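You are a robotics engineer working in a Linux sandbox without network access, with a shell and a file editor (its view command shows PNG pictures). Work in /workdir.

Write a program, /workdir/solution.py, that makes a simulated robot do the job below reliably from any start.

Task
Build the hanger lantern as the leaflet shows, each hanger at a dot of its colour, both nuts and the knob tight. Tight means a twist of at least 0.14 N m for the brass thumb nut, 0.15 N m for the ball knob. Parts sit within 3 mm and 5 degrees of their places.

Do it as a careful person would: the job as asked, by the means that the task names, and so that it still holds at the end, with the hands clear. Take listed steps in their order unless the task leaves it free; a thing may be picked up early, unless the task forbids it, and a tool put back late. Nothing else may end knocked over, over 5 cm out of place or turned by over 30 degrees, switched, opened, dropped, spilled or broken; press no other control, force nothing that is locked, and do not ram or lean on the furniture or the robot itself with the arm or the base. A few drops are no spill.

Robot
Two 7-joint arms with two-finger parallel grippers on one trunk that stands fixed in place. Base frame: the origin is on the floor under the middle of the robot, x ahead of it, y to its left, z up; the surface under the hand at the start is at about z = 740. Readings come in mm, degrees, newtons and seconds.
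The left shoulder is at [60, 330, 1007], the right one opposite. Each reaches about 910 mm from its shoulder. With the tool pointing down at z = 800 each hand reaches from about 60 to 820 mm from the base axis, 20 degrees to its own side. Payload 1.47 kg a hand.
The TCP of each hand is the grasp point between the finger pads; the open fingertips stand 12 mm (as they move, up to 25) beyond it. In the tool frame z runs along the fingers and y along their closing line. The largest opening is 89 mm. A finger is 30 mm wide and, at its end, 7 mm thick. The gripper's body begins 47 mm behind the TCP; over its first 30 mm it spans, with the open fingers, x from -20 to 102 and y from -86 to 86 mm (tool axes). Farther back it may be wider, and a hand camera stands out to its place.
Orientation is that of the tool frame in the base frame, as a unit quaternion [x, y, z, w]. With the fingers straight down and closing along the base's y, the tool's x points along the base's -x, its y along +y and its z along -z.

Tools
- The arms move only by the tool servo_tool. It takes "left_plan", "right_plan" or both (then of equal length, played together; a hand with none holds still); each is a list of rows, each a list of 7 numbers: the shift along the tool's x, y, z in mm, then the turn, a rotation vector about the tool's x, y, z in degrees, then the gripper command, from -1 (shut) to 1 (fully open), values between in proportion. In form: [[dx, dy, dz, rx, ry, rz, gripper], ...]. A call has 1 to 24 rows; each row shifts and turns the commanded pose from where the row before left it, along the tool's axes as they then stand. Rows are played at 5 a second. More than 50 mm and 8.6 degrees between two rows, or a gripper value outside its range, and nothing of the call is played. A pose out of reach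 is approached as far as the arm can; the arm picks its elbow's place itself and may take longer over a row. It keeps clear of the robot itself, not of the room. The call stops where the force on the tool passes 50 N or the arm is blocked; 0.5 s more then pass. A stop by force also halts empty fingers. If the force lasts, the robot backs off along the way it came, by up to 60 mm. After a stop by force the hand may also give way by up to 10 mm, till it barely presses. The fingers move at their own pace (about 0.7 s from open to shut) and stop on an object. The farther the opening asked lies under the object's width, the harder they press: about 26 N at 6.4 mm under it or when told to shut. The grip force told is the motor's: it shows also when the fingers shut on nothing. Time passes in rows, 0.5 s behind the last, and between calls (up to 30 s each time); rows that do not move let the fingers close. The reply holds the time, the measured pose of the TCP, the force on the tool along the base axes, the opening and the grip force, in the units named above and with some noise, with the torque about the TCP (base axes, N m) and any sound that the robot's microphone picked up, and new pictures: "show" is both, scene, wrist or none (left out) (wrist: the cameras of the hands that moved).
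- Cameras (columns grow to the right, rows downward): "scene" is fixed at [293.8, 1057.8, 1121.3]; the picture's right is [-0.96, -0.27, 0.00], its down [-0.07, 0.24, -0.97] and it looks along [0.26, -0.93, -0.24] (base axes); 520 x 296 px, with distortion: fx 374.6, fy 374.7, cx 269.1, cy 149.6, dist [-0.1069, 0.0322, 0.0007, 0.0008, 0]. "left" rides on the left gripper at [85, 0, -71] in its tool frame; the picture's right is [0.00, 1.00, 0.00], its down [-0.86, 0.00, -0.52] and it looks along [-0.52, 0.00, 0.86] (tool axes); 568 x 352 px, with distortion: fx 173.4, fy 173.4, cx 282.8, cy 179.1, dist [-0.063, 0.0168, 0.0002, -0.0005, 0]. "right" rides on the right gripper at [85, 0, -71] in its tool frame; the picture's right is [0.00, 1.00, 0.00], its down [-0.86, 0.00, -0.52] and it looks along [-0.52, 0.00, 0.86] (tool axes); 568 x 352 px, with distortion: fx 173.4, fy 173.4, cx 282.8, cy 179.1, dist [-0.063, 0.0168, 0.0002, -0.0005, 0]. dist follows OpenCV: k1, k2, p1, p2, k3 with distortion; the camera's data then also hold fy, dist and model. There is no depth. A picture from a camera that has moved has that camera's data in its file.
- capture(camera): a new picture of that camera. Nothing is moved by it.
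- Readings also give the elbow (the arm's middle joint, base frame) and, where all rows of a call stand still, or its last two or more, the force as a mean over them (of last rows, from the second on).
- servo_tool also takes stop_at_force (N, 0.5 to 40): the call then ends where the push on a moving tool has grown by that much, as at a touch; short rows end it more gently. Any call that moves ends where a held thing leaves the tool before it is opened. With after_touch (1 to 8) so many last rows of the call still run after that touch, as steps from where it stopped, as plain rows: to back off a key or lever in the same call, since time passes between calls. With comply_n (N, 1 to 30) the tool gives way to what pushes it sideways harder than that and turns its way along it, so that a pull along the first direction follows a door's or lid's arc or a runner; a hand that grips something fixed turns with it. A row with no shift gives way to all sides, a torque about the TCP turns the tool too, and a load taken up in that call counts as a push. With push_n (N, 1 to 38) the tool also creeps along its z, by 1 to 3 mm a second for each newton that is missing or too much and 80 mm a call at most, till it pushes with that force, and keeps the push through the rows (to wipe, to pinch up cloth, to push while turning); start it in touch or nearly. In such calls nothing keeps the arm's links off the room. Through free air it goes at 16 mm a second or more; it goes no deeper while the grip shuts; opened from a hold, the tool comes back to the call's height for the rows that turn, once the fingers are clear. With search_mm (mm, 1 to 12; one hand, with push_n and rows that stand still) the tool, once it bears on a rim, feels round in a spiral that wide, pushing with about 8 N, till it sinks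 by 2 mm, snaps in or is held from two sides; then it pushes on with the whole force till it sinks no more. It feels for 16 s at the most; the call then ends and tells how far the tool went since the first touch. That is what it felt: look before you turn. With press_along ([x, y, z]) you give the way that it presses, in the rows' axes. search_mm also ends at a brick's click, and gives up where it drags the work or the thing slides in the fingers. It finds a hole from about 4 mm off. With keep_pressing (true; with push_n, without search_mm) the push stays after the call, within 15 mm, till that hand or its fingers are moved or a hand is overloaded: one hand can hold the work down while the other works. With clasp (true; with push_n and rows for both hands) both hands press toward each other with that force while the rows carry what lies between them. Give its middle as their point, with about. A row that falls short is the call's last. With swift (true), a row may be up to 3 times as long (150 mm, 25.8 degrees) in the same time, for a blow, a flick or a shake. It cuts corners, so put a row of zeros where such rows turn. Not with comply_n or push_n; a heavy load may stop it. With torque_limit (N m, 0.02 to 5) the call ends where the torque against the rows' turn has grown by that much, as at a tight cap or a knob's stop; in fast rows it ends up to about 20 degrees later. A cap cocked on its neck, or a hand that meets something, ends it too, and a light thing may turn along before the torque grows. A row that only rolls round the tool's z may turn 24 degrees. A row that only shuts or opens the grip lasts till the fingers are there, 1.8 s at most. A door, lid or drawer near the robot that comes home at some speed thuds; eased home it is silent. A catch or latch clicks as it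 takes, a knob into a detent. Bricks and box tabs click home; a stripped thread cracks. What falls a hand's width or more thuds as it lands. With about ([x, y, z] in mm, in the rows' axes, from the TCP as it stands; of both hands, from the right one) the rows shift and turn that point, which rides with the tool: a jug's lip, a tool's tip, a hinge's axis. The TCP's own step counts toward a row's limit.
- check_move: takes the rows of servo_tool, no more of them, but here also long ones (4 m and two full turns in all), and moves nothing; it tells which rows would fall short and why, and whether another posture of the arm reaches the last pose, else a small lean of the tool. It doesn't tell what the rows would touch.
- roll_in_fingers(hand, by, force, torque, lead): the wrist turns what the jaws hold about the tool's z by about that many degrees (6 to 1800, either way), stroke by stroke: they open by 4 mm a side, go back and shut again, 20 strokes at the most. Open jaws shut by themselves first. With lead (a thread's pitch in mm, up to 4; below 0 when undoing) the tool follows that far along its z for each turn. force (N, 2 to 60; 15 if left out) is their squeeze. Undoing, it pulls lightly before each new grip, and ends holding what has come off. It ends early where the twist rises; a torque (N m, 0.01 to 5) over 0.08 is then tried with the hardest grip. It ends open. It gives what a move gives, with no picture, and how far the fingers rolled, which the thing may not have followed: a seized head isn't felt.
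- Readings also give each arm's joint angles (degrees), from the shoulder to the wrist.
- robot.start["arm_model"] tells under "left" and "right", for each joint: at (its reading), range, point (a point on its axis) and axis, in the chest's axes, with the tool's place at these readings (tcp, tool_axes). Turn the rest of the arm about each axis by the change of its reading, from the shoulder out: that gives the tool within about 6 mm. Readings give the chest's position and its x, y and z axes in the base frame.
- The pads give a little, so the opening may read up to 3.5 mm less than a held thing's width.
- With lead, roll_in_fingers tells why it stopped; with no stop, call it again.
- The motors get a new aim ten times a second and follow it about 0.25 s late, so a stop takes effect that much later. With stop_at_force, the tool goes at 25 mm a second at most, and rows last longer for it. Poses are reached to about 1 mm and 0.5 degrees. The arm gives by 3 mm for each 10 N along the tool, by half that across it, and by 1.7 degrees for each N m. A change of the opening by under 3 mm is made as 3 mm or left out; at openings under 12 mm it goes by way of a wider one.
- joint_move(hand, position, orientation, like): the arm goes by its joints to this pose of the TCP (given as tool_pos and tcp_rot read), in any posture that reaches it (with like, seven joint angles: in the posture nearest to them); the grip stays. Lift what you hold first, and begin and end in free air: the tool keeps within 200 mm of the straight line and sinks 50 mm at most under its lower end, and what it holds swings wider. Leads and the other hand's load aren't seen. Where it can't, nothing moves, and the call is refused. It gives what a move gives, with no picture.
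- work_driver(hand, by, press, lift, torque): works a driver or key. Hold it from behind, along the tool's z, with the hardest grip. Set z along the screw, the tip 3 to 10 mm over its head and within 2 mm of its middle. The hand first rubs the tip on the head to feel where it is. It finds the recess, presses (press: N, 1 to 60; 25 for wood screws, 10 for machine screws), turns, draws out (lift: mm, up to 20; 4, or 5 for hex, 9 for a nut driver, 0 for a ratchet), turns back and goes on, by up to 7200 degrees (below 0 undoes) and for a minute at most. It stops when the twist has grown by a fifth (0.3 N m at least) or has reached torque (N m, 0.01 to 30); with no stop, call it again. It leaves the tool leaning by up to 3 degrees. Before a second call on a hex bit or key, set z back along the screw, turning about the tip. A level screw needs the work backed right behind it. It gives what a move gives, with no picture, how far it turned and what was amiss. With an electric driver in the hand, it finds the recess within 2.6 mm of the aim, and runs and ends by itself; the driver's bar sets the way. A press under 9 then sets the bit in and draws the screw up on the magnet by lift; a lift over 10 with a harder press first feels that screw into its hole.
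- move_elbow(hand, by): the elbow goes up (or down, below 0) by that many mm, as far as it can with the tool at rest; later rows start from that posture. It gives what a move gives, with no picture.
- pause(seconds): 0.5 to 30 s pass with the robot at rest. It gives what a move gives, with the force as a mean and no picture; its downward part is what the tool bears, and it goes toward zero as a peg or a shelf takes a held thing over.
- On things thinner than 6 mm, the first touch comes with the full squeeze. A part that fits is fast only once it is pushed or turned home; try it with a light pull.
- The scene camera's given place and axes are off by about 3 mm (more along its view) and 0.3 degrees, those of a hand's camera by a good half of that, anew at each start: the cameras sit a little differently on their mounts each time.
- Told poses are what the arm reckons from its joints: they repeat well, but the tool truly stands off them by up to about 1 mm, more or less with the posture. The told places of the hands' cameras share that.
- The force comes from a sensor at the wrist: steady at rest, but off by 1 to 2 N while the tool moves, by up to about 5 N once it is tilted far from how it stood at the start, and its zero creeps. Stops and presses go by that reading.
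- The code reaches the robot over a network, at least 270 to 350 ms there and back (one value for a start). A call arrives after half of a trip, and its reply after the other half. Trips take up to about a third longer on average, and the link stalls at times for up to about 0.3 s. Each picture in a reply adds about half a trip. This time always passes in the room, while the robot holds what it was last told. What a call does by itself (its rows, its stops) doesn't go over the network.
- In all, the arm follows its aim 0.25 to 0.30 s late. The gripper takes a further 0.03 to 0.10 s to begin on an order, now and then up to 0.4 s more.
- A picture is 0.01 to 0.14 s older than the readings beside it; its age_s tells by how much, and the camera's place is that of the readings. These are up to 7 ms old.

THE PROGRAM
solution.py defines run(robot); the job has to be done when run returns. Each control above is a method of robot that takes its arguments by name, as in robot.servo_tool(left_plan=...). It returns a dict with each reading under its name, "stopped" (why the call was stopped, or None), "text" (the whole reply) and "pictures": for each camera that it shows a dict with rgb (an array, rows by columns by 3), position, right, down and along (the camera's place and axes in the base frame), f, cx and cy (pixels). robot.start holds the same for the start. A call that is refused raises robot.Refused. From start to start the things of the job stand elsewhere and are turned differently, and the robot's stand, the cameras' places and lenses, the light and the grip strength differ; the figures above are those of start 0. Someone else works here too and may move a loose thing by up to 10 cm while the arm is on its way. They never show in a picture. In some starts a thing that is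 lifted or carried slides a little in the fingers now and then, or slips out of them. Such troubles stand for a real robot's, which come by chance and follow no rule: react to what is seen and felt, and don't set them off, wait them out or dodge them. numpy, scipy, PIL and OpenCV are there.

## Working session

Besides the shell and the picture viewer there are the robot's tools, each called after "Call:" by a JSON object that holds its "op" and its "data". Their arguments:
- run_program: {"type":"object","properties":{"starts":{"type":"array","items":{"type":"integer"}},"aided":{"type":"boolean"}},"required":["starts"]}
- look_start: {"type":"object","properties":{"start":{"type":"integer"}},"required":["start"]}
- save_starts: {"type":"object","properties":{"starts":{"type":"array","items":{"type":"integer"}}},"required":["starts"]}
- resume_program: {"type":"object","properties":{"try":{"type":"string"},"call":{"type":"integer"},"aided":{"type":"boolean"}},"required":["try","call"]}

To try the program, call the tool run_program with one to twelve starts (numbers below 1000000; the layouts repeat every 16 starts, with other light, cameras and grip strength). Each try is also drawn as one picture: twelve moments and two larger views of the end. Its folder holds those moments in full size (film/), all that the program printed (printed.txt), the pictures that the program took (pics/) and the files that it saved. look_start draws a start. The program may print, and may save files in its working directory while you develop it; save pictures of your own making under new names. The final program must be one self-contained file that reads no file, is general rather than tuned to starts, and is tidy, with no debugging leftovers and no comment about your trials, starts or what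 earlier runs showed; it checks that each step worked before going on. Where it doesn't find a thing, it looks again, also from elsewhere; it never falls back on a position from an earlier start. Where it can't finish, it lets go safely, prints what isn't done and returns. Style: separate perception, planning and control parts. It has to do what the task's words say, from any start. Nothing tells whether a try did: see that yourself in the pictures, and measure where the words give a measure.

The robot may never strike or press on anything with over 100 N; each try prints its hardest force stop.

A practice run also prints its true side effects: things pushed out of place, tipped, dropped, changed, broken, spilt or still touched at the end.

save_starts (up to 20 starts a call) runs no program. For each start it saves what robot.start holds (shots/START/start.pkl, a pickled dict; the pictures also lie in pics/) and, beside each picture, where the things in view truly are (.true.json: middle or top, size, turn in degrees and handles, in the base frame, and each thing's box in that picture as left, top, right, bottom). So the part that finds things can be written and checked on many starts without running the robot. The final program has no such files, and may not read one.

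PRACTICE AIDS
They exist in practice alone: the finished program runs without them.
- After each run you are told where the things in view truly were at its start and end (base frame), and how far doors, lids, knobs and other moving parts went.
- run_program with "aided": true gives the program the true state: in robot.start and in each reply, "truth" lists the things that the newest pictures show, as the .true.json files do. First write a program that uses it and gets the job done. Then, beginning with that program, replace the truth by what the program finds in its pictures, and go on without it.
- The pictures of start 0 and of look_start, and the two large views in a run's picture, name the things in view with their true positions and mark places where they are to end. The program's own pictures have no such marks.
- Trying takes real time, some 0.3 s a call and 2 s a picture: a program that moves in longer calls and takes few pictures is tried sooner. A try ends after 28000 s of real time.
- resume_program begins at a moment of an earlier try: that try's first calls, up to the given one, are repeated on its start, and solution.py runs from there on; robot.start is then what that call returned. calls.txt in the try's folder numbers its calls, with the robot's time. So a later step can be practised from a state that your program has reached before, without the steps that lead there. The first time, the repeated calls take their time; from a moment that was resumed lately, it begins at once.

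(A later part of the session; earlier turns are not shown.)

```bash
cd /workdir && cat src/40_kin.py src/42_bench.py src/60_hand.py
```

```text
# ======================================================================================================
# Planning
# ======================================================================================================

class Kinematics:
    """One arm's joints. All methods take any number of leading axes."""

    STRAIGHT, FOLDED, GIRTH = 23.0, 162.0, 60.0
    SEEDS = np.array([[0, 10, 0, 100, *wrist] for wrist in
                      ((0, 60, 0), (-90, 60, 110), (90, 60, -110), (0, -50, 0), (60, -70, -40), (-60, -70, 40))], float)

    def __init__(self, start, side):
        model = start["arm_model"][side]
        chest = Pose(np.array(start["chest position"], float), np.array(start["chest axes"], float).T)
        self.zero = np.array(model["at"], float)
        self.limits = np.array(model["range"], float)
        self.points = chest @ model["point"]
        self.axes = unit(np.array(model["axis"]) @ chest.R.T)
        self.tool = chest @ Pose(np.array(model["tcp"], float), np.array(model["tool_axes"], float).T)
        self.cross = np.cross(np.eye(3), self.axes[:, None])
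        self.shoulder = self.points[0]

    def forward(self, q):
        """Tool position and axes, and a point on each joint's axis with its direction."""
        angles = np.radians(q - self.zero)[..., None, None]
        turns = np.eye(3) + np.sin(angles) * self.cross + (1 - np.cos(angles)) * (self.cross @ self.cross)
        turn, shift = np.broadcast_to(np.eye(3), q.shape[:-1] + (3, 3)), np.zeros(3)
        points, axes = [], []
        for joint in range(7):
            points.append(turn @ self.points[joint] + shift)
            axes.append(turn @ self.axes[joint])
            turn = turn @ turns[..., joint, :, :]
            shift = points[-1] - turn @ self.points[joint]
        return turn @ self.tool.p + shift, turn @ self.tool.R, np.stack(points, -2), np.stack(axes, -2)

    def pose(self, q):
        return Pose(*self.forward(np.asarray(q, float))[:2])

    def inverse(self, position, axes, seed, rounds=30):
        """Joint angles near the seed, with its upper-arm roll, and whether they reach the pose."""
        q = np.array(seed, float)
        for _ in range(rounds):
            at, facing, points, joints = self.forward(q)
            twist = rotvec((axes @ facing.swapaxes(-1, -2)).reshape(-1, 3, 3)).reshape(at.shape)
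            error = np.concatenate([position - at, 200 * np.radians(twist)], -1)
            jacobian = np.concatenate([np.cross(joints, at[..., None, :] - points), 200 * joints], -1)
            jacobian[..., 2, :] = 0
            normal = jacobian.swapaxes(-1, -2) @ jacobian + 9 * np.eye(6)
            step = np.degrees(jacobian @ np.linalg.solve(normal, error[..., None]))[..., 0]
            q += step * np.minimum(1, 25 / (np.abs(step).max(-1, keepdims=True) + 1e-9))
            q[..., 3] = np.maximum(q[..., 3], self.STRAIGHT + 1)
        q[..., [4, 6]] = wrap(q[..., [4, 6]])
        return q, np.linalg.norm(error, axis=-1) < 0.5

    def postures(self, position, axes):
        """Elbow-up joint angles for each of the wrist's ways of reaching the poses."""
        seeds = np.broadcast_to(self.SEEDS, position.shape[:-1] + self.SEEDS.shape).copy()
        wrist = position - 247 * axes[..., 2] - self.shoulder
        seeds[..., 0] = self.axes[0, 2] * np.degrees(np.arctan2(wrist[..., 1], wrist[..., 0]))[..., None]
        return self.inverse(position[..., None, :], axes[..., None, :, :], seeds)

    def room(self, q):
        """How far the joints are from their ends, a stretched or folded elbow and a straight wrist."""
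        ends = np.minimum(q - self.limits[:, 0], self.limits[:, 1] - q).min(-1)
        return np.minimum.reduce([ends, q[..., 3] - self.STRAIGHT, self.FOLDED - q[..., 3], np.abs(q[..., 5]) + 5])

    def links(self, q):
        """The middles of balls that cover the arm from the shoulder to the flange."""
        _, facing, points, axes = self.forward(q)
        shoulder, top, elbow, wrist, flange = (points[..., joint, :] for joint in (1, 2, 3, 4, 6))
        corner = wrist + axes[..., 4, :] * ((elbow - wrist) * axes[..., 4, :]).sum(-1, keepdims=True)
        forearm = [corner + share * (wrist - corner) for share in np.linspace(0, 1, 7)]
        return np.stack([(shoulder + top) / 2, top, elbow, elbow - 65 * axes[..., 3, :], *forearm,
                         flange - 55 * facing[..., 2]], -2)


@dataclass(eq=False)
class Piece:
    """One part. Once it is fitted it has a seat, which is a pose in the lantern's frame."""

    kind: Kind
    pose: Pose
    sure: bool = False                    # whether its pose is known well enough to reach for it
    stray: bool = False                   # whether it has been lost, and so may rest in any way
    fallen: bool = False                  # whether it has to be stood up before it can be fitted
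    seat: Pose = None
    tight: bool = False

    @property
    def solids(self):
        return [solid.at(self.pose) for solid in self.kind.shape.solids]

    @property
    def heart(self):
        return self.pose @ (HANGER_SPINE if self.kind in HANGER_KINDS else self.kind.look.spots).mean(0)

    @property
    def look(self):
        return FALLEN_LOOKS.get(self.kind.look, self.kind.look) if self.fallen else self.kind.look

    @property
    def standing(self):
        return self.pose.tilt < 45 and not self.fallen

    @property
    def upside_down(self):
        return self.pose.tilt > 112

    def grips(self, tilt, shallow):
        """Pairs of its pose, with either end up if it doesn't stand, and the tool's pose in that frame."""
        kind = self.kind
        if self.standing:
            return [(self.pose, kind.grip(side, tilt, ahead)) for side in kind.sides for ahead in kind.aheads]
        grips = []
        for end in [self.pose] + [kind.reversed(self.pose)] * bool(kind.reversible):
            end, frames, depth = self._hanger_frames(end) if kind in HANGER_KINDS else self._round_frames(end)
            for axes, side, way in product(frames, (0, 180), (1, -1)):
                under = Pose(end @ (kind.waist * Z) - (kind.floor + depth - shallow) * axes[:, 2], axes)
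                grip = end.inv @ under @ kind.grip(side, way * tilt)
                if kind in HANGER_KINDS:
                    corners = grip @ [(x, 0, fingertip(kind.width)) for x in (-PAD, PAD)]
                    grip += max(kind.floor - 1.5 - corners[:, 2].min(), 0) * Z
                grips.append((end, grip))
        return grips

    def fitting_grips(self, tilt, shallow):
        """Those of the grips that come from its top end, and so serve to set it upright."""
        return [(end, grip) for end, grip in self.grips(tilt, shallow) if grip.R[2, 2] < 0.01 or self.upside_down]

    def rough_grips(self, tilt):
        """The tool's poses in any grip that serves to shift it, each with a cost for how unsure the grip is.

        A hanger is taken across a limb, and a small part from any side and with any part of the pads.
        """
        kind, tilts = self.kind, {tilt, -tilt}
        if kind in HANGER_KINDS:
            limbs = [(point, way) for point, way in carried(HANGER_LIMBS, self.pose) if abs(way[2]) < 0.7]
            leans = [(point - 2.6 * Z, lean(azimuth_of(way) + side, tilt))
                     for (point, way), side, tilt in product(limbs, (0, 180), tilts)]
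            return [(Pose(point + axes @ [PAD * np.sign(axes[2, 0]), 0, -fingertip(8)], axes), 0.0)
                    for point, axes in leans]
        if not kind.small:
            return [(end @ grip, 0.0) for end, grip in self.grips(tilt, 0)]
        waist, yaw = self.pose @ (kind.waist * Z), azimuth_of(self.pose.R[:, 2])
        leans = [(lean(yaw + side, tilt), 2.0 * bool(side % 180) + 4.0 * bool(side % 90))
                 for side, tilt in product(range(0, 360, 30), tilts)]
        return [(Pose(waist + axes @ [aside, 0, 7 - shallow - fingertip(kind.width)], axes),
                 askew + 0.3 * abs(aside) + shallow)
                for (axes, askew), aside, shallow in product(leans, (0, 10, -10), (0, 3))]

    def _round_frames(self, end):
        """The pose, axes with y along the closing line, and how far under its waist the fingertips go."""
        height = (end @ (self.kind.waist * Z))[2] - lowest(self.kind.shape.solids, end)
        yaws = range(0, 180, 15) if end.tilt > 170 else [azimuth_of(end.R[:, 2])]
        return end, [rot(Z, yaw) for yaw in yaws], min(height - 2, 0.35 * self.kind.width)

    def _hanger_frames(self, end):
        """The same for a hanger. One that lies nearly flat is taken level, and rights itself between the pads."""
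        roll = np.degrees(np.arctan(end.R[2, 0] / (end.R[2, 1] + 1e-9)))
        if abs(roll) < 20 and end.tilt > 45:
            end = end @ upright(0 * Z, -roll)
        across_edges = [end.R @ rot(X, way) @ rot(Z, 90) for way in (90, -90)]
        across_faces = [end.R @ rot(Y, way) for way in (90, -90)]
        return end, [axes for axes in across_edges + across_faces if axes[2, 2] > -0.3], 2.8


class Bench:
    """What is known of where things are."""

    def __init__(self, site):
        self.site = self.lantern = site
        self.play = upright(0 * Z)
        self.pieces, self.slots, self.parked, self.dots = [], [], {}, {}
        self.base_seen, self.in_hand = False, []
        self.snags, self.setbacks = [], 0

    def loose(self, *kinds):
        return [piece for piece in self.pieces if not piece.seat and piece.kind in kinds]

    def fitted(self, *kinds):
        return [piece for piece in self.pieces if piece.seat and piece.kind in kinds]

    def lacking(self, kind):
        return kind.count - sum(piece.kind is kind for piece in self.pieces + self.in_hand)

    def astray(self, kind):
        return self.lacking(kind) or any(piece.stray and not piece.sure for piece in self.loose(kind))

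    def unseen(self):
        """Where things may stand that are not known yet, or no longer."""
        if not self.base_seen:
            return [WHOLE_AREA]
        return [area for area, kinds in ((PARTS_AREA, (CANDLES, SLEEVES)), (RACKS_AREA, HANGER_KINDS))
                if any(map(self.astray, kinds))]

    def floors(self):
        """The solids on whose level tops a part may come to rest."""
        roofs = [piece.kind.shape.bulk[0].at(piece.pose) for piece in self.fitted(DISCS, LIDS)]
        return [TABLE.at(self.site), BOARD.at(self.site), BASE.bulk[0].at(self.lantern), *roofs[-1:]]

    def under(self, point):
        """Where something that falls from the point lands."""
        tops = [floor.top for floor in self.floors() if floor.overhang(point) < 0 and floor.top < point[2] + 5]
        return flat(point) + max(tops, default=self.site.p[2]) * Z

    def on_table(self, point):
        return TABLE.at(self.site).overhang(point) < 0

    def bears(self, point):
        """Whether the point is on a floor's top, and not well inside the next higher one."""
        near = [(floor.top - point[2], floor.overhang(point)) for floor in self.floors()]
        return (any(abs(rise) < 1 and out < 0 for rise, out in near)
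                and not any(1 < rise < 40 and out < -8 for rise, out in near))

    def shunned(self, piece):
        """Whether it has twice come to nothing to go for something at this place."""
        return piece.kind.small and sum(np.linalg.norm(piece.heart - snag) < 12 for snag in self.snags) > 1

    def lose(self, piece):
        """Notes that the piece is no longer where it was, but perhaps somewhere under that place."""
        piece.pose = upright(self.under(piece.pose.p), piece.pose.yaw)
        piece.seat, piece.sure, piece.stray = None, False, True

    def stray(self, kind, pose):
        """A piece for a part that was lost and is seen at this pose."""
        pose = kind.reversed(pose) if kind.reversible and pose.tilt > 90 else pose
        fallen = not self.racked(pose) if kind in HANGER_KINDS else pose.tilt > 45 and kind is not BEADS
        return Piece(kind, pose, stray=True, fallen=fallen)

    def racked(self, hanger):
        """Whether a hanger at this pose stands as the racks hold it."""
        local = self.site.inv @ hanger
        return (local.tilt < 6 and abs(local.yaw) < 8 and abs(local.p[2] - HANGER_SEAT) < 5
                and RACKS_AREA.overhang(local.p) < 0)

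    def add(self, piece):
        """Takes in a piece that has been found. A hanger in a rack shows where a slot is."""
        self.pieces.append(piece)
        if piece.kind in HANGER_KINDS and not piece.fallen:
            offsets = [np.linalg.norm(slot.p - piece.pose.p) for slot in self.slots]
            if min(offsets, default=np.inf) > 5:
                self.slots = [slot for slot, offset in zip(self.slots, offsets) if offset > 25] + [piece.pose]

    def free_slots(self):
        feet = [piece.pose.p for piece in self.loose(*HANGER_KINDS) if not piece.fallen]
        return [slot for slot in self.slots if all(np.linalg.norm(foot - slot.p) > 20 for foot in feet)]

    def place_of(self, kind, seat):
        """Where a seat is. What rides on the disc or leans in its slots shares the disc's play."""
        low, high, slot = self.lantern @ seat, self.lantern @ self.play @ seat, DISC_SEAT * Z
        if kind in HANGER_KINDS:
            return low.turned(rot(np.cross(Z, high @ slot - low @ slot) / DISC_SEAT, np.degrees(1)), low.p)
        return high if kind in (DISCS, LIDS, KNOBS) else low

    def free_seats(self, kind):
        taken = [piece.seat.p for piece in self.fitted(kind)]
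        seats = [seat for seat in kind.seats if not any(np.allclose(seat.p, place) for place in taken)]
        return [seat for seat in seats if kind not in HANGER_KINDS or self.dots[seat] == kind.look.paint]

    def set_lantern(self, lantern, play):
        self.lantern, self.play = lantern, play
        for piece in self.pieces:
            if piece.seat:
                piece.pose = self.place_of(piece.kind, piece.seat)

    def built(self, but=()):
        fitted = [solid for piece in self.pieces if piece.seat and piece not in but for solid in piece.solids]
        return fitted + [solid.at(self.lantern) for solid in BASE.solids if BASE not in but]

    def around(self, but=()):
        loose = [solid for piece in self.pieces if not piece.seat and piece not in but for solid in piece.solids]
        racks = [RACK.at(slot) for slot in self.slots if RACK not in but]
        return loose + racks + [solid.at(self.site) for solid in JIG + RAILS]

    def things(self, but=()):
        return self.built(but) + self.around(but)

    def obstacles(self, arm, but=()):
        """All that is in an arm's way, with the other arm where it rests."""
        room = [solid.at(self.site) for solid in (TABLE, BOARD, LEAFLET, SHELVES, *self.unseen())]
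        return self.things(but) + room + sum((body for other, body in self.parked.items() if other is not arm), [])


# ======================================================================================================
# Control
# ======================================================================================================

class Hand:
    """Moves one arm and its fingers. Its aim is the commanded pose, its pose the measured one.

    Its hold is the held part's pose in the tool frame as last seen; the known hold is what each new look starts from.
    """

    ROWS, ROW_TURN, ROW_ROLL = 24, 8.4, 24.0
    STOP_WORDS = ("row's line", "the torque grew")

    def __init__(self, robot, side, bench):
        self.robot, self.side = robot, side
        self.planner = Planner(Kinematics(robot.start, side), bench)
        self.lens, self.partner, self.piece = Lens(), None, None
        self.hold = self.known_hold = self.gripped = None
        self._read(robot.start)
        self.aim, self.opening = self.pose, self.gap
        self.planner.stay(Plan([self.pose], q=self.q, opening=self.gap))

    def _read(self, reply):
        place, facing, self.q, self.force, self.torque = (
            np.array(reply[f"{self.side}_{name}"], float)
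            for name in ("tool_pos", "tcp_rot", "joint angles", "force", "torque"))
        self.pose, self.gap = Pose(place, Rotation.from_quat(facing).as_matrix()), reply[f"{self.side}_finger_gap"]

    def _check_grip(self):
        if self.piece and self.gap < self.gripped - 4:
            piece, self.piece = self.piece, None
            piece.pose = self.pose @ self.hold
            raise Slipped(f"the {piece.kind.name} slipped out of the fingers")

    @property
    def posture(self):
        return self.planner.arm.inverse(self.pose.p, self.pose.R, self.q)[0]

    @property
    def load(self):
        return self.piece.kind.load(self.hold) if self.piece else []

    def look(self):
        view = View(self.robot.capture(camera=self.side)["pictures"][self.side], self.lens, MOUNT, self.gap)
        if np.linalg.norm(view.tool.p - self.aim.p) > 1.6:
            self.aim = view.tool
        return view

    def play(self, steps, **manner):
        """Passes through pairs of a pose and an opening. Tells whether a stop that the manner asks for ended it."""
        for start in range(0, len(steps), self.ROWS):
            aims, rows = [self.aim], []
            for pose, self.opening in steps[start:start + self.ROWS]:
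                step = aims[-1].inv @ pose
                shift, turn = step.p.round(1), rotvec(step.R).round(1)
                aims.append(aims[-1] @ Pose(shift, rot(turn, 1)))
                rows.append([*shift.tolist(), *turn.tolist(), float(2 * self.opening / FULLY_OPEN - 1)])
            try:
                reply = self.robot.servo_tool(**{f"{self.side}_plan": rows}, **manner)
            except self.robot.Refused as refusal:
                raise Trouble(f"a move of the {self.side} arm was refused ({refusal})") from refusal
            self._read(reply)
            touched, stalled = (bool(reply["stopped"]) and words in reply["text"] for words in self.STOP_WORDS)
            astray = reply["stopped"] or "out of reach" in reply["text"]
            self.aim = nearest_on(aims, self.pose) if touched else self.pose if astray else aims[-1]
            self._check_grip()
            if touched or stalled:
                return True
            if reply["stopped"]:
                raise Trouble(f"the {self.side} arm did not get through ({reply['stopped']})")
            if astray:
                raise OutOfReach(f"the {self.side} arm does not reach far enough")
        return False

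    def go(self, *poses, pace=30.0, **manner):
        """Moves in straight lines, at so many mm a row."""
        steps = []
        for start, goal in zip((self.aim, *poses), poses):
            count = steps_between(start, goal, pace, self.ROW_TURN)
            steps += [(start.toward(goal, (i + 1) / count), self.opening) for i in range(count)]
        return self.play(steps, **manner)

    def creep(self, goal, slack=0.0):
        """Moves slowly, and backs off if it touches anything before it is within the slack of the goal."""
        start = self.aim
        if self.go(goal, pace=5, stop_at_force=5):
            if np.linalg.norm(self.pose.p - goal.p) > slack:
                self.go(start, pace=10)
                raise Trouble(f"the {self.side} hand touched something on its way")
            self.go(self.aim + Z)

    def leave(self, *poses):
        """Moves away from the work, as far as the arm reaches."""
        with suppress(OutOfReach):
            self.go(*poses, pace=10)

    def feel(self, pose):
        """Moves toward the pose till it touches lightly."""
        return self.go(pose, pace=2, stop_at_force=3)

    def fingers(self, opening):
        if opening != self.opening:
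            self.play([(self.aim, opening)])

    def shape_fingers(self, opening):
        """Sets the opening of the empty fingers, and makes sure that they stay empty."""
        self.fingers(opening)
        if self.gap > opening + 3:
            self.fingers(min(self.gap + OPEN_BY, FULLY_OPEN))
            self.leave(backed(self.aim, 30))
            raise Trouble(f"something was between the fingers of the {self.side} hand")

    def bear_down(self, force):
        """Finds what is just under the fingertips, and keeps pressing on it till the hand is moved."""
        if not self.feel(self.aim - 14 * Z):
            raise Trouble(f"the {self.side} hand finds nothing to hold down")
        down = (-self.aim.R[2]).tolist()
        self.play([(self.aim, self.opening)] * 8, push_n=force, keep_pressing=True, press_along=down)
        self.aim = self.pose

    def route(self, plan):
        """The postures on the way to a plan's first pose, or None if there is no free way."""
        if np.linalg.norm(plan.way[0].p - self.pose.p) < 8 and np.abs(plan.q - self.posture).max() < 25:
            return []
        return self.planner.route(self.posture, plan.q, self.gap if self.piece else plan.opening, self.load)

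    def travel(self, plan):
        """Goes to a plan's first pose by joint moves, clear of what is on the bench."""
        route = self.route(plan)
        if route is None:
            raise Trouble(f"there is no free way for the {self.side} arm")
        if not self.piece:
            self.shape_fingers(plan.opening)
        for q in route:
            self._swing(q)
        if not route:
            self.go(plan.way[0])

    def park(self):
        home = self.planner.home
        if np.linalg.norm(self.pose.p - home.way[0].p) > 5:
            self.travel(home)
        self.planner.stay(home)

    def alone(self):
        """This hand, once the other one is out of its way."""
        self.partner.park()
        return self

    def _swing(self, q, halvings=2):
        goal = self.planner.arm.pose(q)
        try:
            reply = self.robot.joint_move(hand=self.side, position=goal.p.tolist(), like=q.tolist(),
                                          orientation=Rotation.from_matrix(goal.R).as_quat().tolist())
        except self.robot.Refused as refusal:
            if not halvings:
                raise Trouble(f"the {self.side} arm cannot get there ({refusal})") from refusal
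            self._swing((self.q + q) / 2, halvings - 1)
            return self._swing(q, halvings - 1)
        self._read(reply)
        self.aim = self.pose if reply["stopped"] else goal
        self._check_grip()
        if reply["stopped"]:
            raise Trouble(f"the {self.side} arm did not get through ({reply['stopped']})")

    def screw(self, angle, about, **manner):
        """Turns what the fingers hold clockwise about an upright axis, following the thread."""
        return self.play([(pose, 0.0) for pose in self._arc(angle, about, PITCH)], **manner)

    def stroke(self, start, about, opening, angle, **manner):
        """Takes a new grip at the start and screws on by the angle. Tells whether a torque limit ended it."""
        turned = (start.yaw - self.aim.yaw + 60) % 360 - 60
        self.play([(pose, opening) for pose in (self.aim, *self._arc(-turned, about, 0.0), start)] + [(start, 0.0)])
        stalled = self.screw(angle, about, **manner)
        if stalled:
            self.fingers(opening)
            self.aim = self.pose
        return stalled

    def _arc(self, angle, about, lead):
        rolling = self.aim.R[2, 2] < -0.9999
        parts = np.linspace(0, angle, 1 + int(np.ceil(abs(angle) / (self.ROW_ROLL if rolling else self.ROW_TURN))))[1:]
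        if rolling:
            return [self.aim @ upright(lead * part / 360 * Z, part) for part in parts]
        return [self.aim.turned(rot(Z, -part), about) - lead * part / 360 * Z for part in parts]


def feasible(offers):
    """From pairs of a hand and its plans, each hand with each of its best plans that it has a free way to."""
    return ((hand, plan) for hand, plans in offers for plan in plans[:4] if hand.route(plan) is not None)


def first_plan(offers):
    for hand, plan in feasible(offers):
        return hand, plan
    raise Trouble("no arm reaches there clear of other things")
```

```bash
cd /workdir && cat src/50_plan.py
```

```text
def steps_between(start, goal, shift, turn):
    angle = np.linalg.norm(rotvec(start.R.T @ goal.R))
    return int(max(1, np.ceil(np.linalg.norm(goal.p - start.p) / shift), np.ceil(angle / turn)))


def nearest_on(poses, tool):
    """The pose on the lines from pose to pose that is nearest to the tool."""
    line = [start.toward(goal, share) for start, goal in zip(poses, poses[1:]) for share in np.linspace(0, 1, 11)]
    return min(line, key=lambda pose: np.linalg.norm(pose.p - tool.p) + np.linalg.norm(pose.R - tool.R) * 30)


def backed(tool, distance):
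    return tool - distance * tool.R[:, 2]


def stop_before(place, hold, stop):
    """The tool's pose with the held part so far behind, to the right of and over its place."""
    tool = place @ hold.inv
    right = unit(flat(tool.R[:, 1]))
    return tool + np.array([-np.cross(Z, right), right, Z]).T @ stop


def swept(tool, angle, about, axis=Z):
    """The tool's poses as it turns about an axis."""
    return [tool.turned(rot(axis, share * angle), about) for share in (1 / 3, 2 / 3, 1)]


def carries(hanger, hold, gate):
    """Ways for a hanger just lifted from its rack: round the corner into the aisle beside it, and along to the gate."""
    place, middle = hanger.inv @ (gate @ hold).p, upright(37.5 * X)
    sense = np.sign(place[1])
    for side in (-1, 1):
        for straight, deep in ((25, 30), (35, 20), (45, 10)):
            start, end = upright(side * straight * X), upright(side * np.array([70, -sense * deep, 0]), -90 * sense)
            poses = [middle @ start.toward(end, share) @ middle.inv for share in (0, 1 / 3, 2 / 3, 1)]
            poses.append(poses[-1] + (place[1] - poses[-1].p[1] - 15 * sense) * Y)
            yield [hanger @ pose @ hold.inv for pose in (upright(0 * Z), *poses)]


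@dataclass(frozen=True, eq=False)
class Plan:
    """A way of the tool from pose to pose, what it is for, and the joint angles and opening at its first pose."""

    way: list
    aim: object = None
    cost: float = 0.0
    q: np.ndarray = None
    opening: float = 0.0


class Planner:
    """Chooses ways and postures for one arm that keep clear of what is on the bench."""

    JOINT_ROOM, WORK_GAP, TIGHT_GAP, TRANSIT_GAP, EASY = 3.0, 1.2, 6.0, 15.0, 14.0
    MARGINS = (WORK_GAP, -3.0)             # with a part in the hand, a way that grazes something is better than none
    FLIP, LADEN_FLIP = 1.0, 10.0           # what it costs to turn the wrist over on the way to a plan
    SPARE_SPOTS = ((-145, 0, 0), (-130, 120, 0), (-30, 165, 0), (70, 170, 0), (-100, 220, 0), (20, 260, 0))
    SPARE_BEDS = ((-125, 200, 0), (-135, 130, 15), (-140, 130, 35), (-140, 120, 60), (-150, 40, 90), (-150, -45, 90),
                  (40, 200, 0))

    def __init__(self, arm, bench):
        self.arm, self.bench = arm, bench
        inward = -10 * np.sign(arm.shoulder[1])
        rest = Pose(arm.shoulder + 330 * heading(inward) + 125 * Z, lean(inward, 10))
        self.home = Plan([rest], q=arm.postures(rest.p, rest.R)[0][0])
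        self.chance = np.random.default_rng(0)

    def stay(self, plan):
        """Tells the bench that the arm stays where the plan ends while the other one works."""
        girth = self.arm.GIRTH
        links = [drum(girth, z - girth, z + girth, at=(x, y)) for x, y, z in self.arm.links(self.end_of(plan))]
        self.bench.parked[self.arm] = links + [solid.at(plan.way[-1]) for solid in gripper(plan.opening)]

    def end_of(self, plan):
        return self.arm.inverse(plan.way[-1].p, plan.way[-1].R, plan.q)[0]

    def gaps(self, q, bodies, solids):
        """For each posture and solid, how near the arm or one of the bodies that ride on the tool comes."""
        places, axes = self.arm.forward(q)[:2]
        links = self.arm.links(q)
        middles = places[:, None] + np.array([body.pose.p for body in bodies]) @ axes.swapaxes(1, 2)
        sizes = np.array([np.linalg.norm(body.half) for body in bodies])
        skins = [body.skin(np.clip(body.half.max() / 4.2, 5, 12)) for body in bodies]
        gaps = np.empty((len(q), len(solids)))
        for gap, solid in zip(gaps.T, solids):
            gap[:] = np.minimum(solid.distance(links).min(1) - self.arm.GIRTH, 2 * self.TRANSIT_GAP)
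            for body, skin, near in zip(bodies, skins, (solid.distance(middles) - sizes < self.TRANSIT_GAP).T):
                if not near.any():
                    continue
                if body.round and solid.round and 3 * solid.half[0] < body.half[0]:
                    distances = body.distance((solid.skin(6) - places[near, None]) @ axes[near])
                else:
                    distances = solid.distance(places[near, None] + skin @ axes[near].swapaxes(1, 2))
                gap[near] = np.minimum(gap[near], distances.min(1))
        return gaps

    def follow(self, ways):
        """Joint angles along the ways, in each posture that reaches; whose way each is; and each sample's leg."""
        poses, legs = [[way[0] for way in ways]], [0]
        for leg in range(1, len(ways[0])):
            count = max(steps_between(way[leg - 1], way[leg], 14, 8) for way in ways)
            poses += [[way[leg - 1].toward(way[leg], (i + 1) / count) for way in ways] for i in range(count)]
            legs += [leg] * count
        places, axes = (np.array([[getattr(pose, part) for pose in row] for row in poses]) for part in "pR")
        q, reached = self.arm.postures(places[0], axes[0])
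        track, whose = q[reached][None], np.nonzero(reached)[0]
        for place, facing in zip(places[1:], axes[1:]):
            if len(whose):
                q, reached = self.arm.inverse(place[whose], facing[whose], track[-1], rounds=6)
                track, whose = np.concatenate([track, q[None]])[:, reached], whose[reached]
        return track, whose, np.array(legs)

    def rank(self, plans, near, opening, but=(), load=(), laden=0, margin=WORK_GAP):
        """Those of the plans that the arm can follow clear of things, the easiest first.

        The load has to be clear as well, up to the pose that is numbered by laden. After setbacks, chance has a say,
        so that what has failed is not tried over and over.
        """
        if not plans:
            return []
        track, whose, legs = self.follow([plan.way for plan in plans])
        room = self.arm.room(track).min(0, initial=25)
        strain = 0.3 * (25 - room) + 0.015 * np.abs(track[0] - near).sum(-1) + 0.03 * np.abs(track[..., 4]).max(0)
        strain += (self.LADEN_FLIP if load else self.FLIP) * (track[0, :, 5] * near[5] < 0)
        best = list({whose[i]: i for i in np.argsort(-strain) if room[i] > self.JOINT_ROOM}.values())
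        if not best:
            return []
        solids = self.bench.obstacles(self.arm, but)
        gaps = np.hstack([
            self.gaps(part[:, best].reshape(-1, 7), bodies, solids).reshape(len(part), len(best), -1).min(0)
            for part, bodies in ((track, gripper(opening)), (track[legs <= laden], load)) if bodies])
        costs = strain[best] + (np.maximum(9 - gaps, 0) ** 2).sum(-1) / 10
        costs += 3 * max(self.bench.setbacks - 1, 0) * self.chance.uniform(-1, 1, len(best))
        return sorted([replace(plans[whose[i]], cost=plans[whose[i]].cost + cost, q=track[0, i], opening=opening)
                       for i, cost, gap in zip(best, costs, gaps.min(-1)) if gap >= margin], key=lambda plan: plan.cost)

    def route(self, start, goal, opening, load):
        """The postures to pass through by joint moves from the start to the goal, or None."""
        bodies, solids, both = gripper(opening) + load, self.bench.obstacles(self.arm), np.array([start, goal])
        ends, end_gaps = self.arm.forward(both)[0], self.gaps(both, bodies, solids)
        end_gaps = np.minimum(end_gaps, np.maximum(end_gaps.min(-1, keepdims=True), self.WORK_GAP))

        def clear(gap, q):
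            away = np.linalg.norm(self.arm.forward(q)[0][:, None] - ends, axis=-1, keepdims=True)
            needed = np.minimum(gap, (end_gaps - 1.5 + 0.2 * np.maximum(away - 30, 0)).min(1))
            return (self.gaps(q, bodies, solids) >= needed).all(-1)

        usual = [self.home.q, *self.withdrawn(start), *self.withdrawn(goal)]
        path = self.shortest([start, goal, *usual], partial(clear, self.TRANSIT_GAP))
        if not path and load:
            explored = self.explore(start, goal, partial(clear, self.TIGHT_GAP + 3))
            path = self.shortest([start, goal, *explored], partial(clear, self.TIGHT_GAP))
        return [q for a, b in zip(path, path[1:]) for q in self.split(a, b)] if path else None

    @staticmethod
    def shortest(nodes, clear):
        """The quickest chain of clear joint moves from the first of the postures to the second; empty if none is."""
        nodes = np.array(nodes)
        effort = (np.abs(nodes[:, None] - nodes)[..., :6].max(-1) + 25) * (1 - np.eye(len(nodes)))

        def free(a, b):
            q = np.linspace(a, b, int(np.abs(b - a).max() / 1.2) + 2)
            return clear(q[::7]).all() and clear(q).all()

        queue, done = [(0.0, 0.0, [0])], set()
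        while queue:
            _, spent, path = heapq.heappop(queue)
            if path[-1] not in done and (len(path) == 1 or free(*nodes[path[-2:]])):
                if path[-1] == 1:
                    return list(nodes[path])
                done.add(path[-1])
                for node, total in enumerate(spent + effort[path[-1]]):
                    heapq.heappush(queue, (total + effort[node, 1], total, path + [node]))
        return []

    def explore(self, start, goal, clear, rounds=60, shoots=16, samples=12):
        """Postures on some way from the start to the goal: a tree of short moves grows from each till they meet."""
        chance, sweep = np.random.default_rng(0), np.array([1, 1, 1, 0.8, 0.5, 0.5, 0.3])
        trees = [[start]], [[goal]]
        for turn in range(rounds):
            tree, other = trees[turn % 2], trees[1 - turn % 2]
            tips, marks = (np.array([branch[-1] for branch in branches]) for branches in (tree, other))
            facing = np.argsort(np.linalg.norm((marks[:, None] - tips) * sweep, axis=-1).min(1))[:4]
            roots = tips[(len(tips) * chance.uniform(size=shoots) ** 0.5).astype(int)]
            tools, axes = self.arm.forward(roots)[:2]
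            turns = Rotation.from_rotvec(chance.normal(0, 20, (shoots, 3)), degrees=True).as_matrix()
            places = tools + chance.normal((0, 0, 40), 60, (shoots, 3))
            aims = np.concatenate([marks[facing], self.arm.inverse(places, turns @ axes, roots, rounds=4)[0]])
            parents = np.linalg.norm((aims[:, None] - tips) * sweep, axis=-1).argmin(1)
            moves = aims - tips[parents]
            shares = np.minimum(1.3 * samples / (np.abs(moves * sweep).max(-1) + 1e-9), 1)
            q = np.linspace(tips[parents], tips[parents] + shares[:, None] * moves, samples + 1, axis=1)[:, 1:]
            good = clear(q.reshape(-1, 7)).reshape(-1, samples) & (self.arm.room(q) > self.JOINT_ROOM)
            for shoot, (parent, length) in enumerate(zip(parents, good.cumprod(1).sum(1))):
                if shoot < len(facing) and length == samples and shares[shoot] == 1:
                    return tree[parent][1:] + other[facing[shoot]][1:]
                if length > 2:
                    tree.append(tree[parent] + [q[shoot, length - 1]])
        return []

    def split(self, start, goal):
        """A joint move in pieces, none of which bows out or sags much."""
        places = self.arm.forward(np.linspace(start, goal, 15))[0]
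        bow = np.linalg.norm(places - np.linspace(places[0], places[-1], 15), axis=-1).max()
        if bow < 140 and places[:, 2].min() > places[[0, -1], 2].min() - 30:
            return [goal]
        return self.split(start, (start + goal) / 2) + self.split((start + goal) / 2, goal)

    def withdrawn(self, q):
        """Postures like this one that are higher, nearer to the shoulder or farther from the lantern."""
        tool = self.arm.pose(q)
        inward, outward = unit(flat(self.arm.shoulder - tool.p)), unit(flat(tool.p - self.bench.lantern.p))
        places = np.array([tool.p + up * Z + back * inward + out * outward for up, back, out in (
            (40, 0, 0), (110, 0, 0), (10, 70, 0), (60, 70, 0), (130, 70, 0), (60, 170, 0), (200, 30, 0), (220, 160, 0),
            (320, 90, 0), (10, 0, 60), (120, 0, 80), (260, 40, 90))])
        found, reached = self.arm.inverse(places, tool.R[None], np.tile(q, (len(places), 1)))
        return found[reached & (self.arm.room(found) > self.JOINT_ROOM)]

    def looks(self, point, rays, distance, near, opening, but=()):
        """Poses from which the camera sees the point along one of the rays, above the picture's middle."""
        plans, screens = [], [solid for solid in self.bench.things(but) if solid.distance(point) > 5]
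        for ray in rays:
            eye = point - distance * ray
            if not hidden(eye, point[None], screens, 3)[0]:
                plans += [Plan([Pose(eye, pointing(ray) @ rot(Z, roll) @ rot(X, -12)) @ MOUNT.inv], ray)
                          for roll in range(0, 360, 20)]
        return self.rank(plans, near, opening, margin=self.TRANSIT_GAP)

    def picking(self, piece, seat):
        """Ways to take the piece in a grip with which it can also be set in its seat, or stood up if it has fallen.

        Their aim is the piece's pose and the tool's pose in that frame.
        """
        kind, found = piece.kind, []
        manners = product([0], kind.leans) if piece.standing else product((0, 2.5), kind.low_leans)
        for order, (shallow, tilt) in enumerate(manners):
            plans = [Plan([backed(frame @ grip, kind.clear), frame @ grip, frame @ grip + LIFT * Z], (frame, grip))
                     for frame, grip in piece.fitting_grips(tilt, shallow)]
            for pick in self.rank(plans, self.home.q, kind.width + OPEN_BY, but=[piece])[:4]:
                frame, grip = pick.aim
                onward = (self.standing(piece, grip.inv, pick.q) if piece.fallen
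                          else self.placing(piece, frame + LIFT * Z, grip.inv, seat, pick.q))
                found += [replace(pick, cost=pick.cost + place.cost + 2 * order) for place in onward[:1]]
            if any(plan.cost < self.EASY + 4 * order for plan in found):
                break
        return sorted(found, key=lambda plan: plan.cost)

    def standing(self, piece, hold, near, margin=WORK_GAP):
        """Ways to stand up a held piece that had fallen: a hanger in a rack, anything else on the board or table.

        One that was upside down is only laid on its side. Their aim is the piece's pose once it touches down.
        """
        kind, bench = piece.kind, self.bench
        if kind in HANGER_KINDS:
            by_end = (hold.inv @ (fingertip(kind.width) * Z))[2] > kind.floor - 10
            tools = [slot @ hold.inv for slot in bench.free_slots() if by_end]
            return self.setting(piece, hold, tools, kind.entry + 4, near, margin)
        if abs(hold.R[1, 2]) > 0.3:
            return []
        tilt = np.degrees(np.arctan2(hold.R[0, 2], -hold.R[2, 2]))
        tilt -= 90 * np.sign(tilt) * piece.upside_down
        height = -lowest(kind.load(hold) + gripper(kind.width)[:8], Pose(0 * Z, lean(0, tilt)))
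        spots = [bench.under(flat(piece.heart) + bench.site.p[2] * Z), *bench.site @ self.SPARE_SPOTS]
        tools = [Pose(spot + height * Z, lean(yaw, tilt)) for spot in spots for yaw in range(0, 360, 30)]
        return self.setting(piece, hold, tools, 4, near, margin)

    def fetching(self, piece):
        """Ways to take the piece only to shift it to where it is easier to get at. Their aim is as for picking."""
        kind, found = piece.kind, []
        for tilt in (0, 20, 35, 48, 60, 70) if piece.fallen or kind not in HANGER_KINDS else ():
            plans = [Plan([backed(tool, kind.clear), tool, tool + LIFT * Z], (piece.pose, piece.pose.inv @ tool), cost)
                     for tool, cost in piece.rough_grips(tilt)]
            for pick in self.rank(plans, self.home.q, kind.widths[-1] + OPEN_BY, margin=0.5)[:6]:
                onward = self.shifting(piece, pick.aim[1].inv, pick.q)
                found += [replace(pick, cost=pick.cost + bed.cost + 0.1 * tilt) for bed in onward[:1]]
        return sorted(found, key=lambda plan: plan.cost)

    def shifting(self, piece, hold, near, margin=WORK_GAP):
        """Ways to lay the held piece, tilted as it was found, on free board elsewhere. Their aim is its pose there."""
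        tools, site, heart = [], self.bench.site, piece.pose.inv @ piece.heart
        beds, step = (self.SPARE_BEDS, 180) if piece.kind in HANGER_KINDS else (self.SPARE_SPOTS, 45)
        depth = lowest(piece.kind.shape.solids, Pose(0 * Z, piece.pose.R))
        for (x, y, yaw), turn in product(beds, range(0, 360, step)):
            axes = rot(Z, site.yaw + yaw + turn - azimuth_of(piece.pose.R[:, 2])) @ piece.pose.R
            if np.linalg.norm(flat(site @ [x, y, 0] - piece.heart)) > 30:
                tools.append(Pose(site @ [x, y, -depth] - flat(axes @ heart), axes) @ hold.inv)
        return self.setting(piece, hold, tools, 12, near, margin)

    def setting(self, piece, hold, tools, clear_above, near, margin):
        """Ways to bring the held piece down to one of these poses of the tool, clear of things till so far above it."""
        kind = piece.kind
        plans = [Plan([tool + LIFT * Z, tool + clear_above * Z, tool + 2 * Z, backed(tool, kind.clear)], tool @ hold)
                 for tool in tools]
        opening = max(kind.widths) + kind.release
        return self.rank(plans, near, opening, [piece], kind.load(hold), laden=1, margin=margin)

    def placing(self, piece, lifted, hold, seat, near, margin=WORK_GAP):
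        """Ways to bring the held piece to its seat and leave it there.

        Their aim is the seat, turned as it is to be met, the turn that starts a threaded piece, and the poses
        that lead a hanger from its rack to the lantern.
        """
        kind, plans = piece.kind, []
        for turn in kind.turns:
            turned = seat @ upright(0 * Z, turn)
            place = self.bench.place_of(kind, turned)
            way_in = [stop_before(place, hold, stop) for stop in kind.stops]
            landed = stop_before(place, hold, (0, 0, kind.rest))
            lead_ins = list(carries(lifted, hold, way_in[0])) if kind in HANGER_KINDS else [[]]
            for twist in (96, 40) if kind.torque else (0,):
                twisting = swept(landed, -twist, place.p)
                way = [*way_in, landed, *twisting, backed(twisting[-1], kind.clear)]
                plans += [Plan(lead_in + way, (turned, twist, lead_in), 4.0 * (twist == 40)) for lead_in in lead_ins]
        opening = kind.width + kind.release - 2 * kind.shy
        return self.rank(plans, near, opening, [piece], kind.load(hold), laden=len(lead_ins[0]) + 1, margin=margin)

    def screwing(self, piece, tilt, angle, near):
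        """Ways for clockwise strokes on a nut or knob. Their aim is the grip on it when it is home, and the angle."""
        kind, plans = piece.kind, []
        for side in ALL_ROUND:
            grip = kind.grip(side, tilt)
            tool = grip + piece.pose.p
            plans.append(Plan([backed(tool, kind.clear - 10), tool, *swept(tool, -angle, piece.pose.p)], (grip, angle)))
        return self.rank(plans, near, kind.width + kind.release, but=[piece])

    def turning(self, angle, tilt, near):
        """Ways to turn the lantern with open fingers that push on both nuts. The tool tilts away from the shoulder."""
        lantern, sense, plans = self.bench.lantern, np.sign(angle), []
        inward = unit(flat(self.arm.shoulder - lantern.p))
        slope = rot(np.cross(Z, inward), tilt)
        tip = lantern @ ((DISC_SEAT + DISC_TOP + 3 + 0.85 * tilt) * Z)
        for side in (0, 180):
            axes = slope @ lean(lantern.yaw + side - sense * (SPANNER_TRAIL + SPANNER_SLACK), 0)
            tool = Pose(tip - fingertip(SPANNER_GAP) * axes[:, 2], axes)
            turning = swept(tool, angle + sense * SPANNER_SLACK, tip, slope @ Z)
            eased = swept(turning[-1], -sense * 6, tip, slope @ Z)[-1]
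            way_out = [eased, backed(eased, 36), backed(eased, 64) + 30 * inward]
            plans.append(Plan([backed(tool, 36), tool, *turning, *way_out]))
        return self.rank(plans, near, SPANNER_GAP, but=[BASE, *self.bench.fitted(NUTS)])

    def pressing(self, near):
        """Ways to bring the shut fingers just over the base's rim, between two sockets, to hold it down."""
        plans = []
        for side in range(0, 360, 45):
            for tilt in (45, 60, 75):
                axes = lean(side + 180, tilt)
                tip = 77 * heading(side) + (BASE_TOP + 7) * Z + PAD * axes[:, 0]
                tool = self.bench.lantern @ Pose(tip - fingertip(0) * axes[:, 2], axes)
                plans.append(Plan([backed(tool, 60), tool]))
        return self.rank(plans, near, 0.0)
```

```bash
cd /workdir && sed -n 1,300p src/70_job.py
```

```text
# ======================================================================================================
# The job
# ======================================================================================================

def rays_down(slope):
    """Lines of sight from all round that fall at this slope."""
    return [rot(Z, azimuth) @ rot(Y, slope) @ X for azimuth in range(0, 360, 45)]


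class Scout:
    """Takes the cameras to where they can see, and keeps the bench up to date."""

    # Where to look down from, in the site's frame. The first ones of each list are always used.
    BASE_EYES = ((0, 40, 440), (-110, 130, 420), (90, 130, 400), (-60, -60, 420))
    PART_EYES = ((-170, 190, 311), (-170, 350, 311), (10, 350, 311), (10, 190, 311))
    RACK_EYES = ((-190, -300, 421), (-50, -260, 421))
    SWEEP = [*product((-170, -20, 130), (-470, -320, -170, 150, 300, 450), [0]), (-170, 0, 0), (170, 0, 0), (0, 0, 200)]

    def __init__(self, bench, hands):
        self.bench, self.hands = bench, hands

    def by_nearness(self, point):
        return sorted(self.hands, key=lambda hand: np.linalg.norm(hand.planner.arm.shoulder - point))

    def look_down(self, hand, eye):
        """A view of what lies under this point of the site, from straight above or nearly so."""
        ground = self.bench.site @ flat(eye)
        for farther, rays in product((1, 1.5), ([-Z], rays_down(78), rays_down(64))):
            plans = hand.planner.looks(ground, rays, farther * eye[2], hand.posture, hand.opening)
            for _, plan in feasible([(hand, plans)]):
                hand.travel(plan)
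                return [hand.look()]
        return []

    def look_round(self, hand, point, distance, slope=55, but=()):
        """Two views of a point, about a quarter turn apart."""
        views, rays = [], rays_down(slope) + rays_down(slope + 18)
        while len(views) < 2:
            offers = ((hand, hand.planner.looks(point, some, farther * distance, hand.posture, hand.opening, but))
                      for farther in (1, 1.35) for some in (rays[:len(rays) // 2], rays))
            _, plan = next(feasible(offers), (None, None))
            if not plan:
                break
            hand.travel(plan)
            views.append(hand.look())
            rays = [ray for ray in rays if abs(unit(flat(ray)) @ unit(flat(plan.aim))) < 0.5]
        return views

    def find_base(self, hand):
        bench, views = self.bench, []
        for eye in self.BASE_EYES:
            views += self.look_down(hand, eye)
            for _, base in search(views, BASE_LOOK, bench.site.p, (220, 220)) if views else ():
                bench.site = bench.lantern = upright(base.p, wrap(base.yaw, 180))
                bench.base_seen = True
                return views
        raise Trouble("the lantern's base is not to be seen")

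    def calibrate(self, hand, views):
        """Sets the hand's camera right from views with open fingers and two more of the base. Gives them all."""
        hand.shape_fingers(25.0)
        views = views + self.look_round(hand, self.bench.lantern @ (100 * Z), 290, 62, but=[BASE])
        hand.lens, base = calibrate(views, self.bench.lantern)
        views = [view.through(hand.lens) for view in views]
        if support(views[-2:], BASE, base) < LIKELY:
            raise Trouble(f"the {hand.side} camera does not show the base clearly")
        self.bench.lantern = upright(base.p, base.yaw)
        return views

    def survey_parts(self, hand):
        bench = self.bench
        views = self.calibrate(hand, self.find_base(hand))
        bench.site = bench.lantern
        bench.dots = dict(zip(SOCKETS, dot_paints(views, bench.lantern)))
        hand.shape_fingers(0.0)
        views = sum((self.look_down(hand, eye) for eye in self.PART_EYES), [])
        for kind in LOOSE_KINDS:
            self.note(views, kind, bench.site @ [-10, 250, 0], (250, 320))

    def leave_shelves(self, hand):
        """A hand that starts at the shelves first comes straight out of them."""
        site = self.bench.site
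        nearest = min(solid.at(site.inv @ hand.pose).skin(20)[:, 1].min() for solid in gripper(hand.gap))
        if nearest < SHELF_FRONT + 5:
            hand.creep(hand.aim + (SHELF_FRONT + 10 - nearest) * site.R[:, 1])

    def survey_racks(self, hand):
        bench = self.bench
        self.leave_shelves(hand)
        views = self.calibrate(hand, sum((self.look_down(hand, eye) for eye in self.RACK_EYES), []))
        for kind in HANGER_KINDS:
            for hanger in self.note(views, kind, bench.site @ [-60, -310, 0], (170, 140)):
                hanger.sure = True

    def note(self, views, kind, middle, span, stray=False):
        """Adds to the bench such parts of the kind as it lacks and the views show in this area."""
        bench = self.bench
        lacking, others = bench.lacking(kind), bench.things([RACK])
        if not (lacking and views):
            return []
        if stray:
            found = [bench.stray(kind, pose) for _, pose in self.strays(views, kind, middle, span, others)[:1]]
        else:
            found = [Piece(kind, pose) for _, pose in search(
                views, kind.look, flat(middle) + bench.site.p[2] * Z, span, lacking, others, bench.on_table)]
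        found = [piece for piece in found if not bench.shunned(piece)]
        for piece in found:
            bench.add(piece)
        return found

    def strays(self, views, kind, middle, span, others):
        """Scores and poses for a part that may rest in any way and on any top, the surest first."""
        bench, look = self.bench, FALLEN_LOOKS.get(kind.look, kind.look)
        if kind in HANGER_KINDS:
            middle = flat(middle) + bench.site.p[2] * Z
            return (search(views, look, middle, span, 1, others)
                    or search_fallen_hanger(views, look, middle, span + 130, [*others, LEAFLET.at(bench.site)]))
        found = [search(views, look, flat(middle) + floor.top * Z, span, 1, others, bench.bears)
                 for floor in bench.floors() if floor.overhang(middle) < span]
        return sorted(sum(found, []), key=first, reverse=True)

    def inspect(self, piece, moves=2):
        """Replaces a piece by what close views show where it should be, or nearby."""
        bench, kind = self.bench, piece.kind
        hand = self.by_nearness(piece.heart)[0].alone()
        hand.shape_fingers(min(kind.width + OPEN_BY, 45.0))
        views = self.look_round(hand, piece.heart, kind.viewed_from, but=[piece])
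        bench.pieces.remove(piece)
        found = self.note(views, kind, piece.heart, 30, piece.stray) or self.note(views, kind, piece.heart, 140, True)
        for seen in found:
            seen.sure = not moves or np.linalg.norm(flat(seen.heart - piece.heart)) < 0.15 * kind.viewed_from
            if not seen.sure:
                self.inspect(seen, moves - 1)

    def locate(self, kind):
        """A loose part of the kind: one that was lost, or else the nearest. Missing ones are looked for first."""
        bench = self.bench
        unswept, last_seen = list(self.SWEEP), bench.site @ [-20, 250, 0]
        while True:
            if not bench.lacking(kind):
                piece = min(bench.loose(kind),
                            key=lambda piece: (not piece.stray, np.linalg.norm(piece.pose.p - bench.site.p)))
                if piece.sure:
                    return piece
                last_seen = piece.heart
                self.inspect(piece)
            elif unswept:
                unswept.sort(key=lambda spot: np.linalg.norm(bench.site @ spot - last_seen))
                spot = unswept.pop(0)
                hand = self.by_nearness(bench.site @ spot)[0].alone()
                self.note(self.look_down(hand, spot + 1.3 * kind.viewed_from * Z), kind, bench.site @ spot, 130, True)
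            else:
                bench.snags.clear()
                raise Trouble(f"a {kind.name} is not to be seen")

    def sight_hold(self, hand):
        """Measures how the part sits in the fingers."""
        view = hand.look()
        if hand.piece:
            hand.hold, slid = track_hold(view, hand.piece.kind, hand.known_hold, self.bench.things())
            hand.known_hold = hand.hold if slid else hand.known_hold
        return view

    def sight(self, hand, turns=(0,)):
        """Measures the lantern, and the part in the fingers, from where the hand is."""
        bench, view = self.bench, self.sight_hold(hand)
        bench.set_lantern(*track_lantern([view], bench, [solid.at(view.tool) for solid in hand.load], turns))
        return view

    def measure(self, views, piece, least=None):
        """A piece's pose near where it should be, or None if the views don't show it there."""
        if not views:
            return None
        look, others = piece.look, self.bench.things([piece])
        doubt = ((1.2, 1.2, 0.5, 0.01, 0.01, 0.01) if piece.kind.small
                 else (1.5, 1.5, 1.0, *np.minimum(look.doubt[3:], 1.5)))
        pose = fit(views, look.shape, piece.pose, doubt, others)
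        return pose if likeness(views, look, pose, others) > (least or 0.8 * look.least) else None


class Job:
    """Builds the lantern part by part, in the leaflet's order."""

    TRIES = 12
    WORKPLACE = np.array([580.0, 40.0, 749.0])
    STATION = -112.5                       # the side of the site from which hangers are set in
    HOPS = ((0, 0), (0, 0), (1.5, 0), (-1.5, 0), (0, 1.4), (0, -1.4), (3, 0), (-3, 0),
            (1.8, 1.8), (-1.8, -1.8), (1.8, -1.8), (-1.8, 1.8))
    SHAKES = (0.8, 1.3, 1.8)
    CAUGHT, JAMMED = 7.0, 20.0
    HOLD_DOWN, FREE_TURNS, MOST_TURNS = 15.0, 5.4, 8
    SNUG, SPARE_TORQUE = 0.11, 0.005

    def __init__(self, robot):
        self.bench = Bench(upright(self.WORKPLACE))
        self.left, self.right = self.hands = [Hand(robot, side, self.bench) for side in ("left", "right")]
        self.left.partner, self.right.partner = self.right, self.left
        self.scout = Scout(self.bench, self.hands)
        self.surveyed = False

    def survey(self):
        self.scout.survey_parts(self.left)
        self.scout.survey_racks(self.right.alone())
        self.right.park()
        self.surveyed = True

    def advance(self):
        """Does the next thing that is to do."""
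        if not self.surveyed:
            return self.survey()
        for kind in LEAFLET_ORDER:
            for piece in self.bench.fitted(kind):
                if kind.torque and not piece.tight:
                    return self.tighten(piece)
            if len(self.bench.fitted(kind)) < kind.count:
                return self.add(kind)

    def build(self):
        """Goes on to the end. A step that fails is begun anew from what is then to be seen, a number of times."""
        bench, most, idle = self.bench, 0, 0
        while self.undone():
            try:
                self.advance()
            except Trouble as trouble:
                print(f"Trying again, as {trouble}.")
                bench.setbacks += 1
            else:
                bench.setbacks = 0
            progress = sum(bool(piece.seat) + piece.tight for piece in bench.pieces)
            most, idle = max(most, progress), 0 if progress > most else idle + 1
            if idle > self.TRIES:
                raise Trouble("the work does not get on")
        for hand in self.hands:
            hand.park()

    def add(self, kind):
        """Fits one more part of the kind. One that has fallen or is hard to get at is only set down elsewhere."""
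        if kind is LIDS:
            self.turn_lantern(self.bench.site.yaw, 8.0)
        piece = self.scout.locate(kind)
        if piece.fallen:
            seat, hands = None, self.scout.by_nearness(piece.heart)
        elif kind in HANGER_KINDS:
            seat, hands = self.present_dot(kind), [self.right]
        else:
            seat, hands = self.bench.free_seats(kind)[0], self.hands
        self.bench.snags.append(piece.heart)
        hand, plan = next(feasible((hand, hand.planner.picking(piece, seat)) for hand in hands), (None, None))
        if not plan:
            piece.sure, seat = False, None
            hand, plan = first_plan((hand, hand.planner.fetching(piece)) for hand in hands)
        try:
            self.move(hand.alone(), piece, plan, seat)
        except Slipped:
            self.withdraw(hand, piece)
            if not seat or np.linalg.norm(flat(piece.pose.p - self.bench.place_of(kind, seat).p)) > 8:
                self.bench.lose(piece)
                raise
            piece.seat = seat
        if seat:
            self.confirm(hand, piece, kind.rest)

    def move(self, hand, piece, picking, seat):
        """Takes the piece to its seat or, without one, to a better place. If that fails, it is put back."""
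        trail = []
        try:
            self.take(hand, piece, picking, piece.kind.widths[:1] if seat else piece.kind.widths)
            if seat:
                self.bring(hand, seat, trail)
            else:
                self.resettle(hand)
        except Trouble:
            if hand.piece:
                self.put_back(hand, picking, trail)
            raise

    def take(self, hand, piece, plan, widths):
        kind, (frame, grip) = piece.kind, plan.aim
        hand.travel(plan)
        seen = self.scout.measure([hand.look()], piece)
        piece.sure = False
        if not seen:
            raise Trouble(f"the {kind.name} is no longer where it was")
        frame, piece.pose = seen @ piece.pose.inv @ frame, seen
        hover, grasp = backed(frame @ grip, kind.clear), frame @ grip
        hand.go(hover)
        hand.creep(grasp, slack=0.0 if piece.standing else 4.0)
        hand.fingers(0.0)
        if not min(widths) - 2.5 < hand.gap < max(widths) + 2.5:
            hand.fingers(plan.opening)
            hand.go(hover, pace=10)
            raise Trouble(f"the fingers did not close on the {kind.name} as they should")
        self.bench.pieces.remove(piece)
        self.bench.in_hand, self.bench.snags = [piece], []
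        hand.piece, hand.gripped = piece, hand.gap
        hand.hold = hand.known_hold = grip.inv + (hand.pose.inv @ grasp.p) * [1, 0, 1]
        if hand.go(grasp + LIFT * Z, pace=10, stop_at_force=self.JAMMED if piece.standing else self.CAUGHT):
            hand.go(grasp, pace=10)
```

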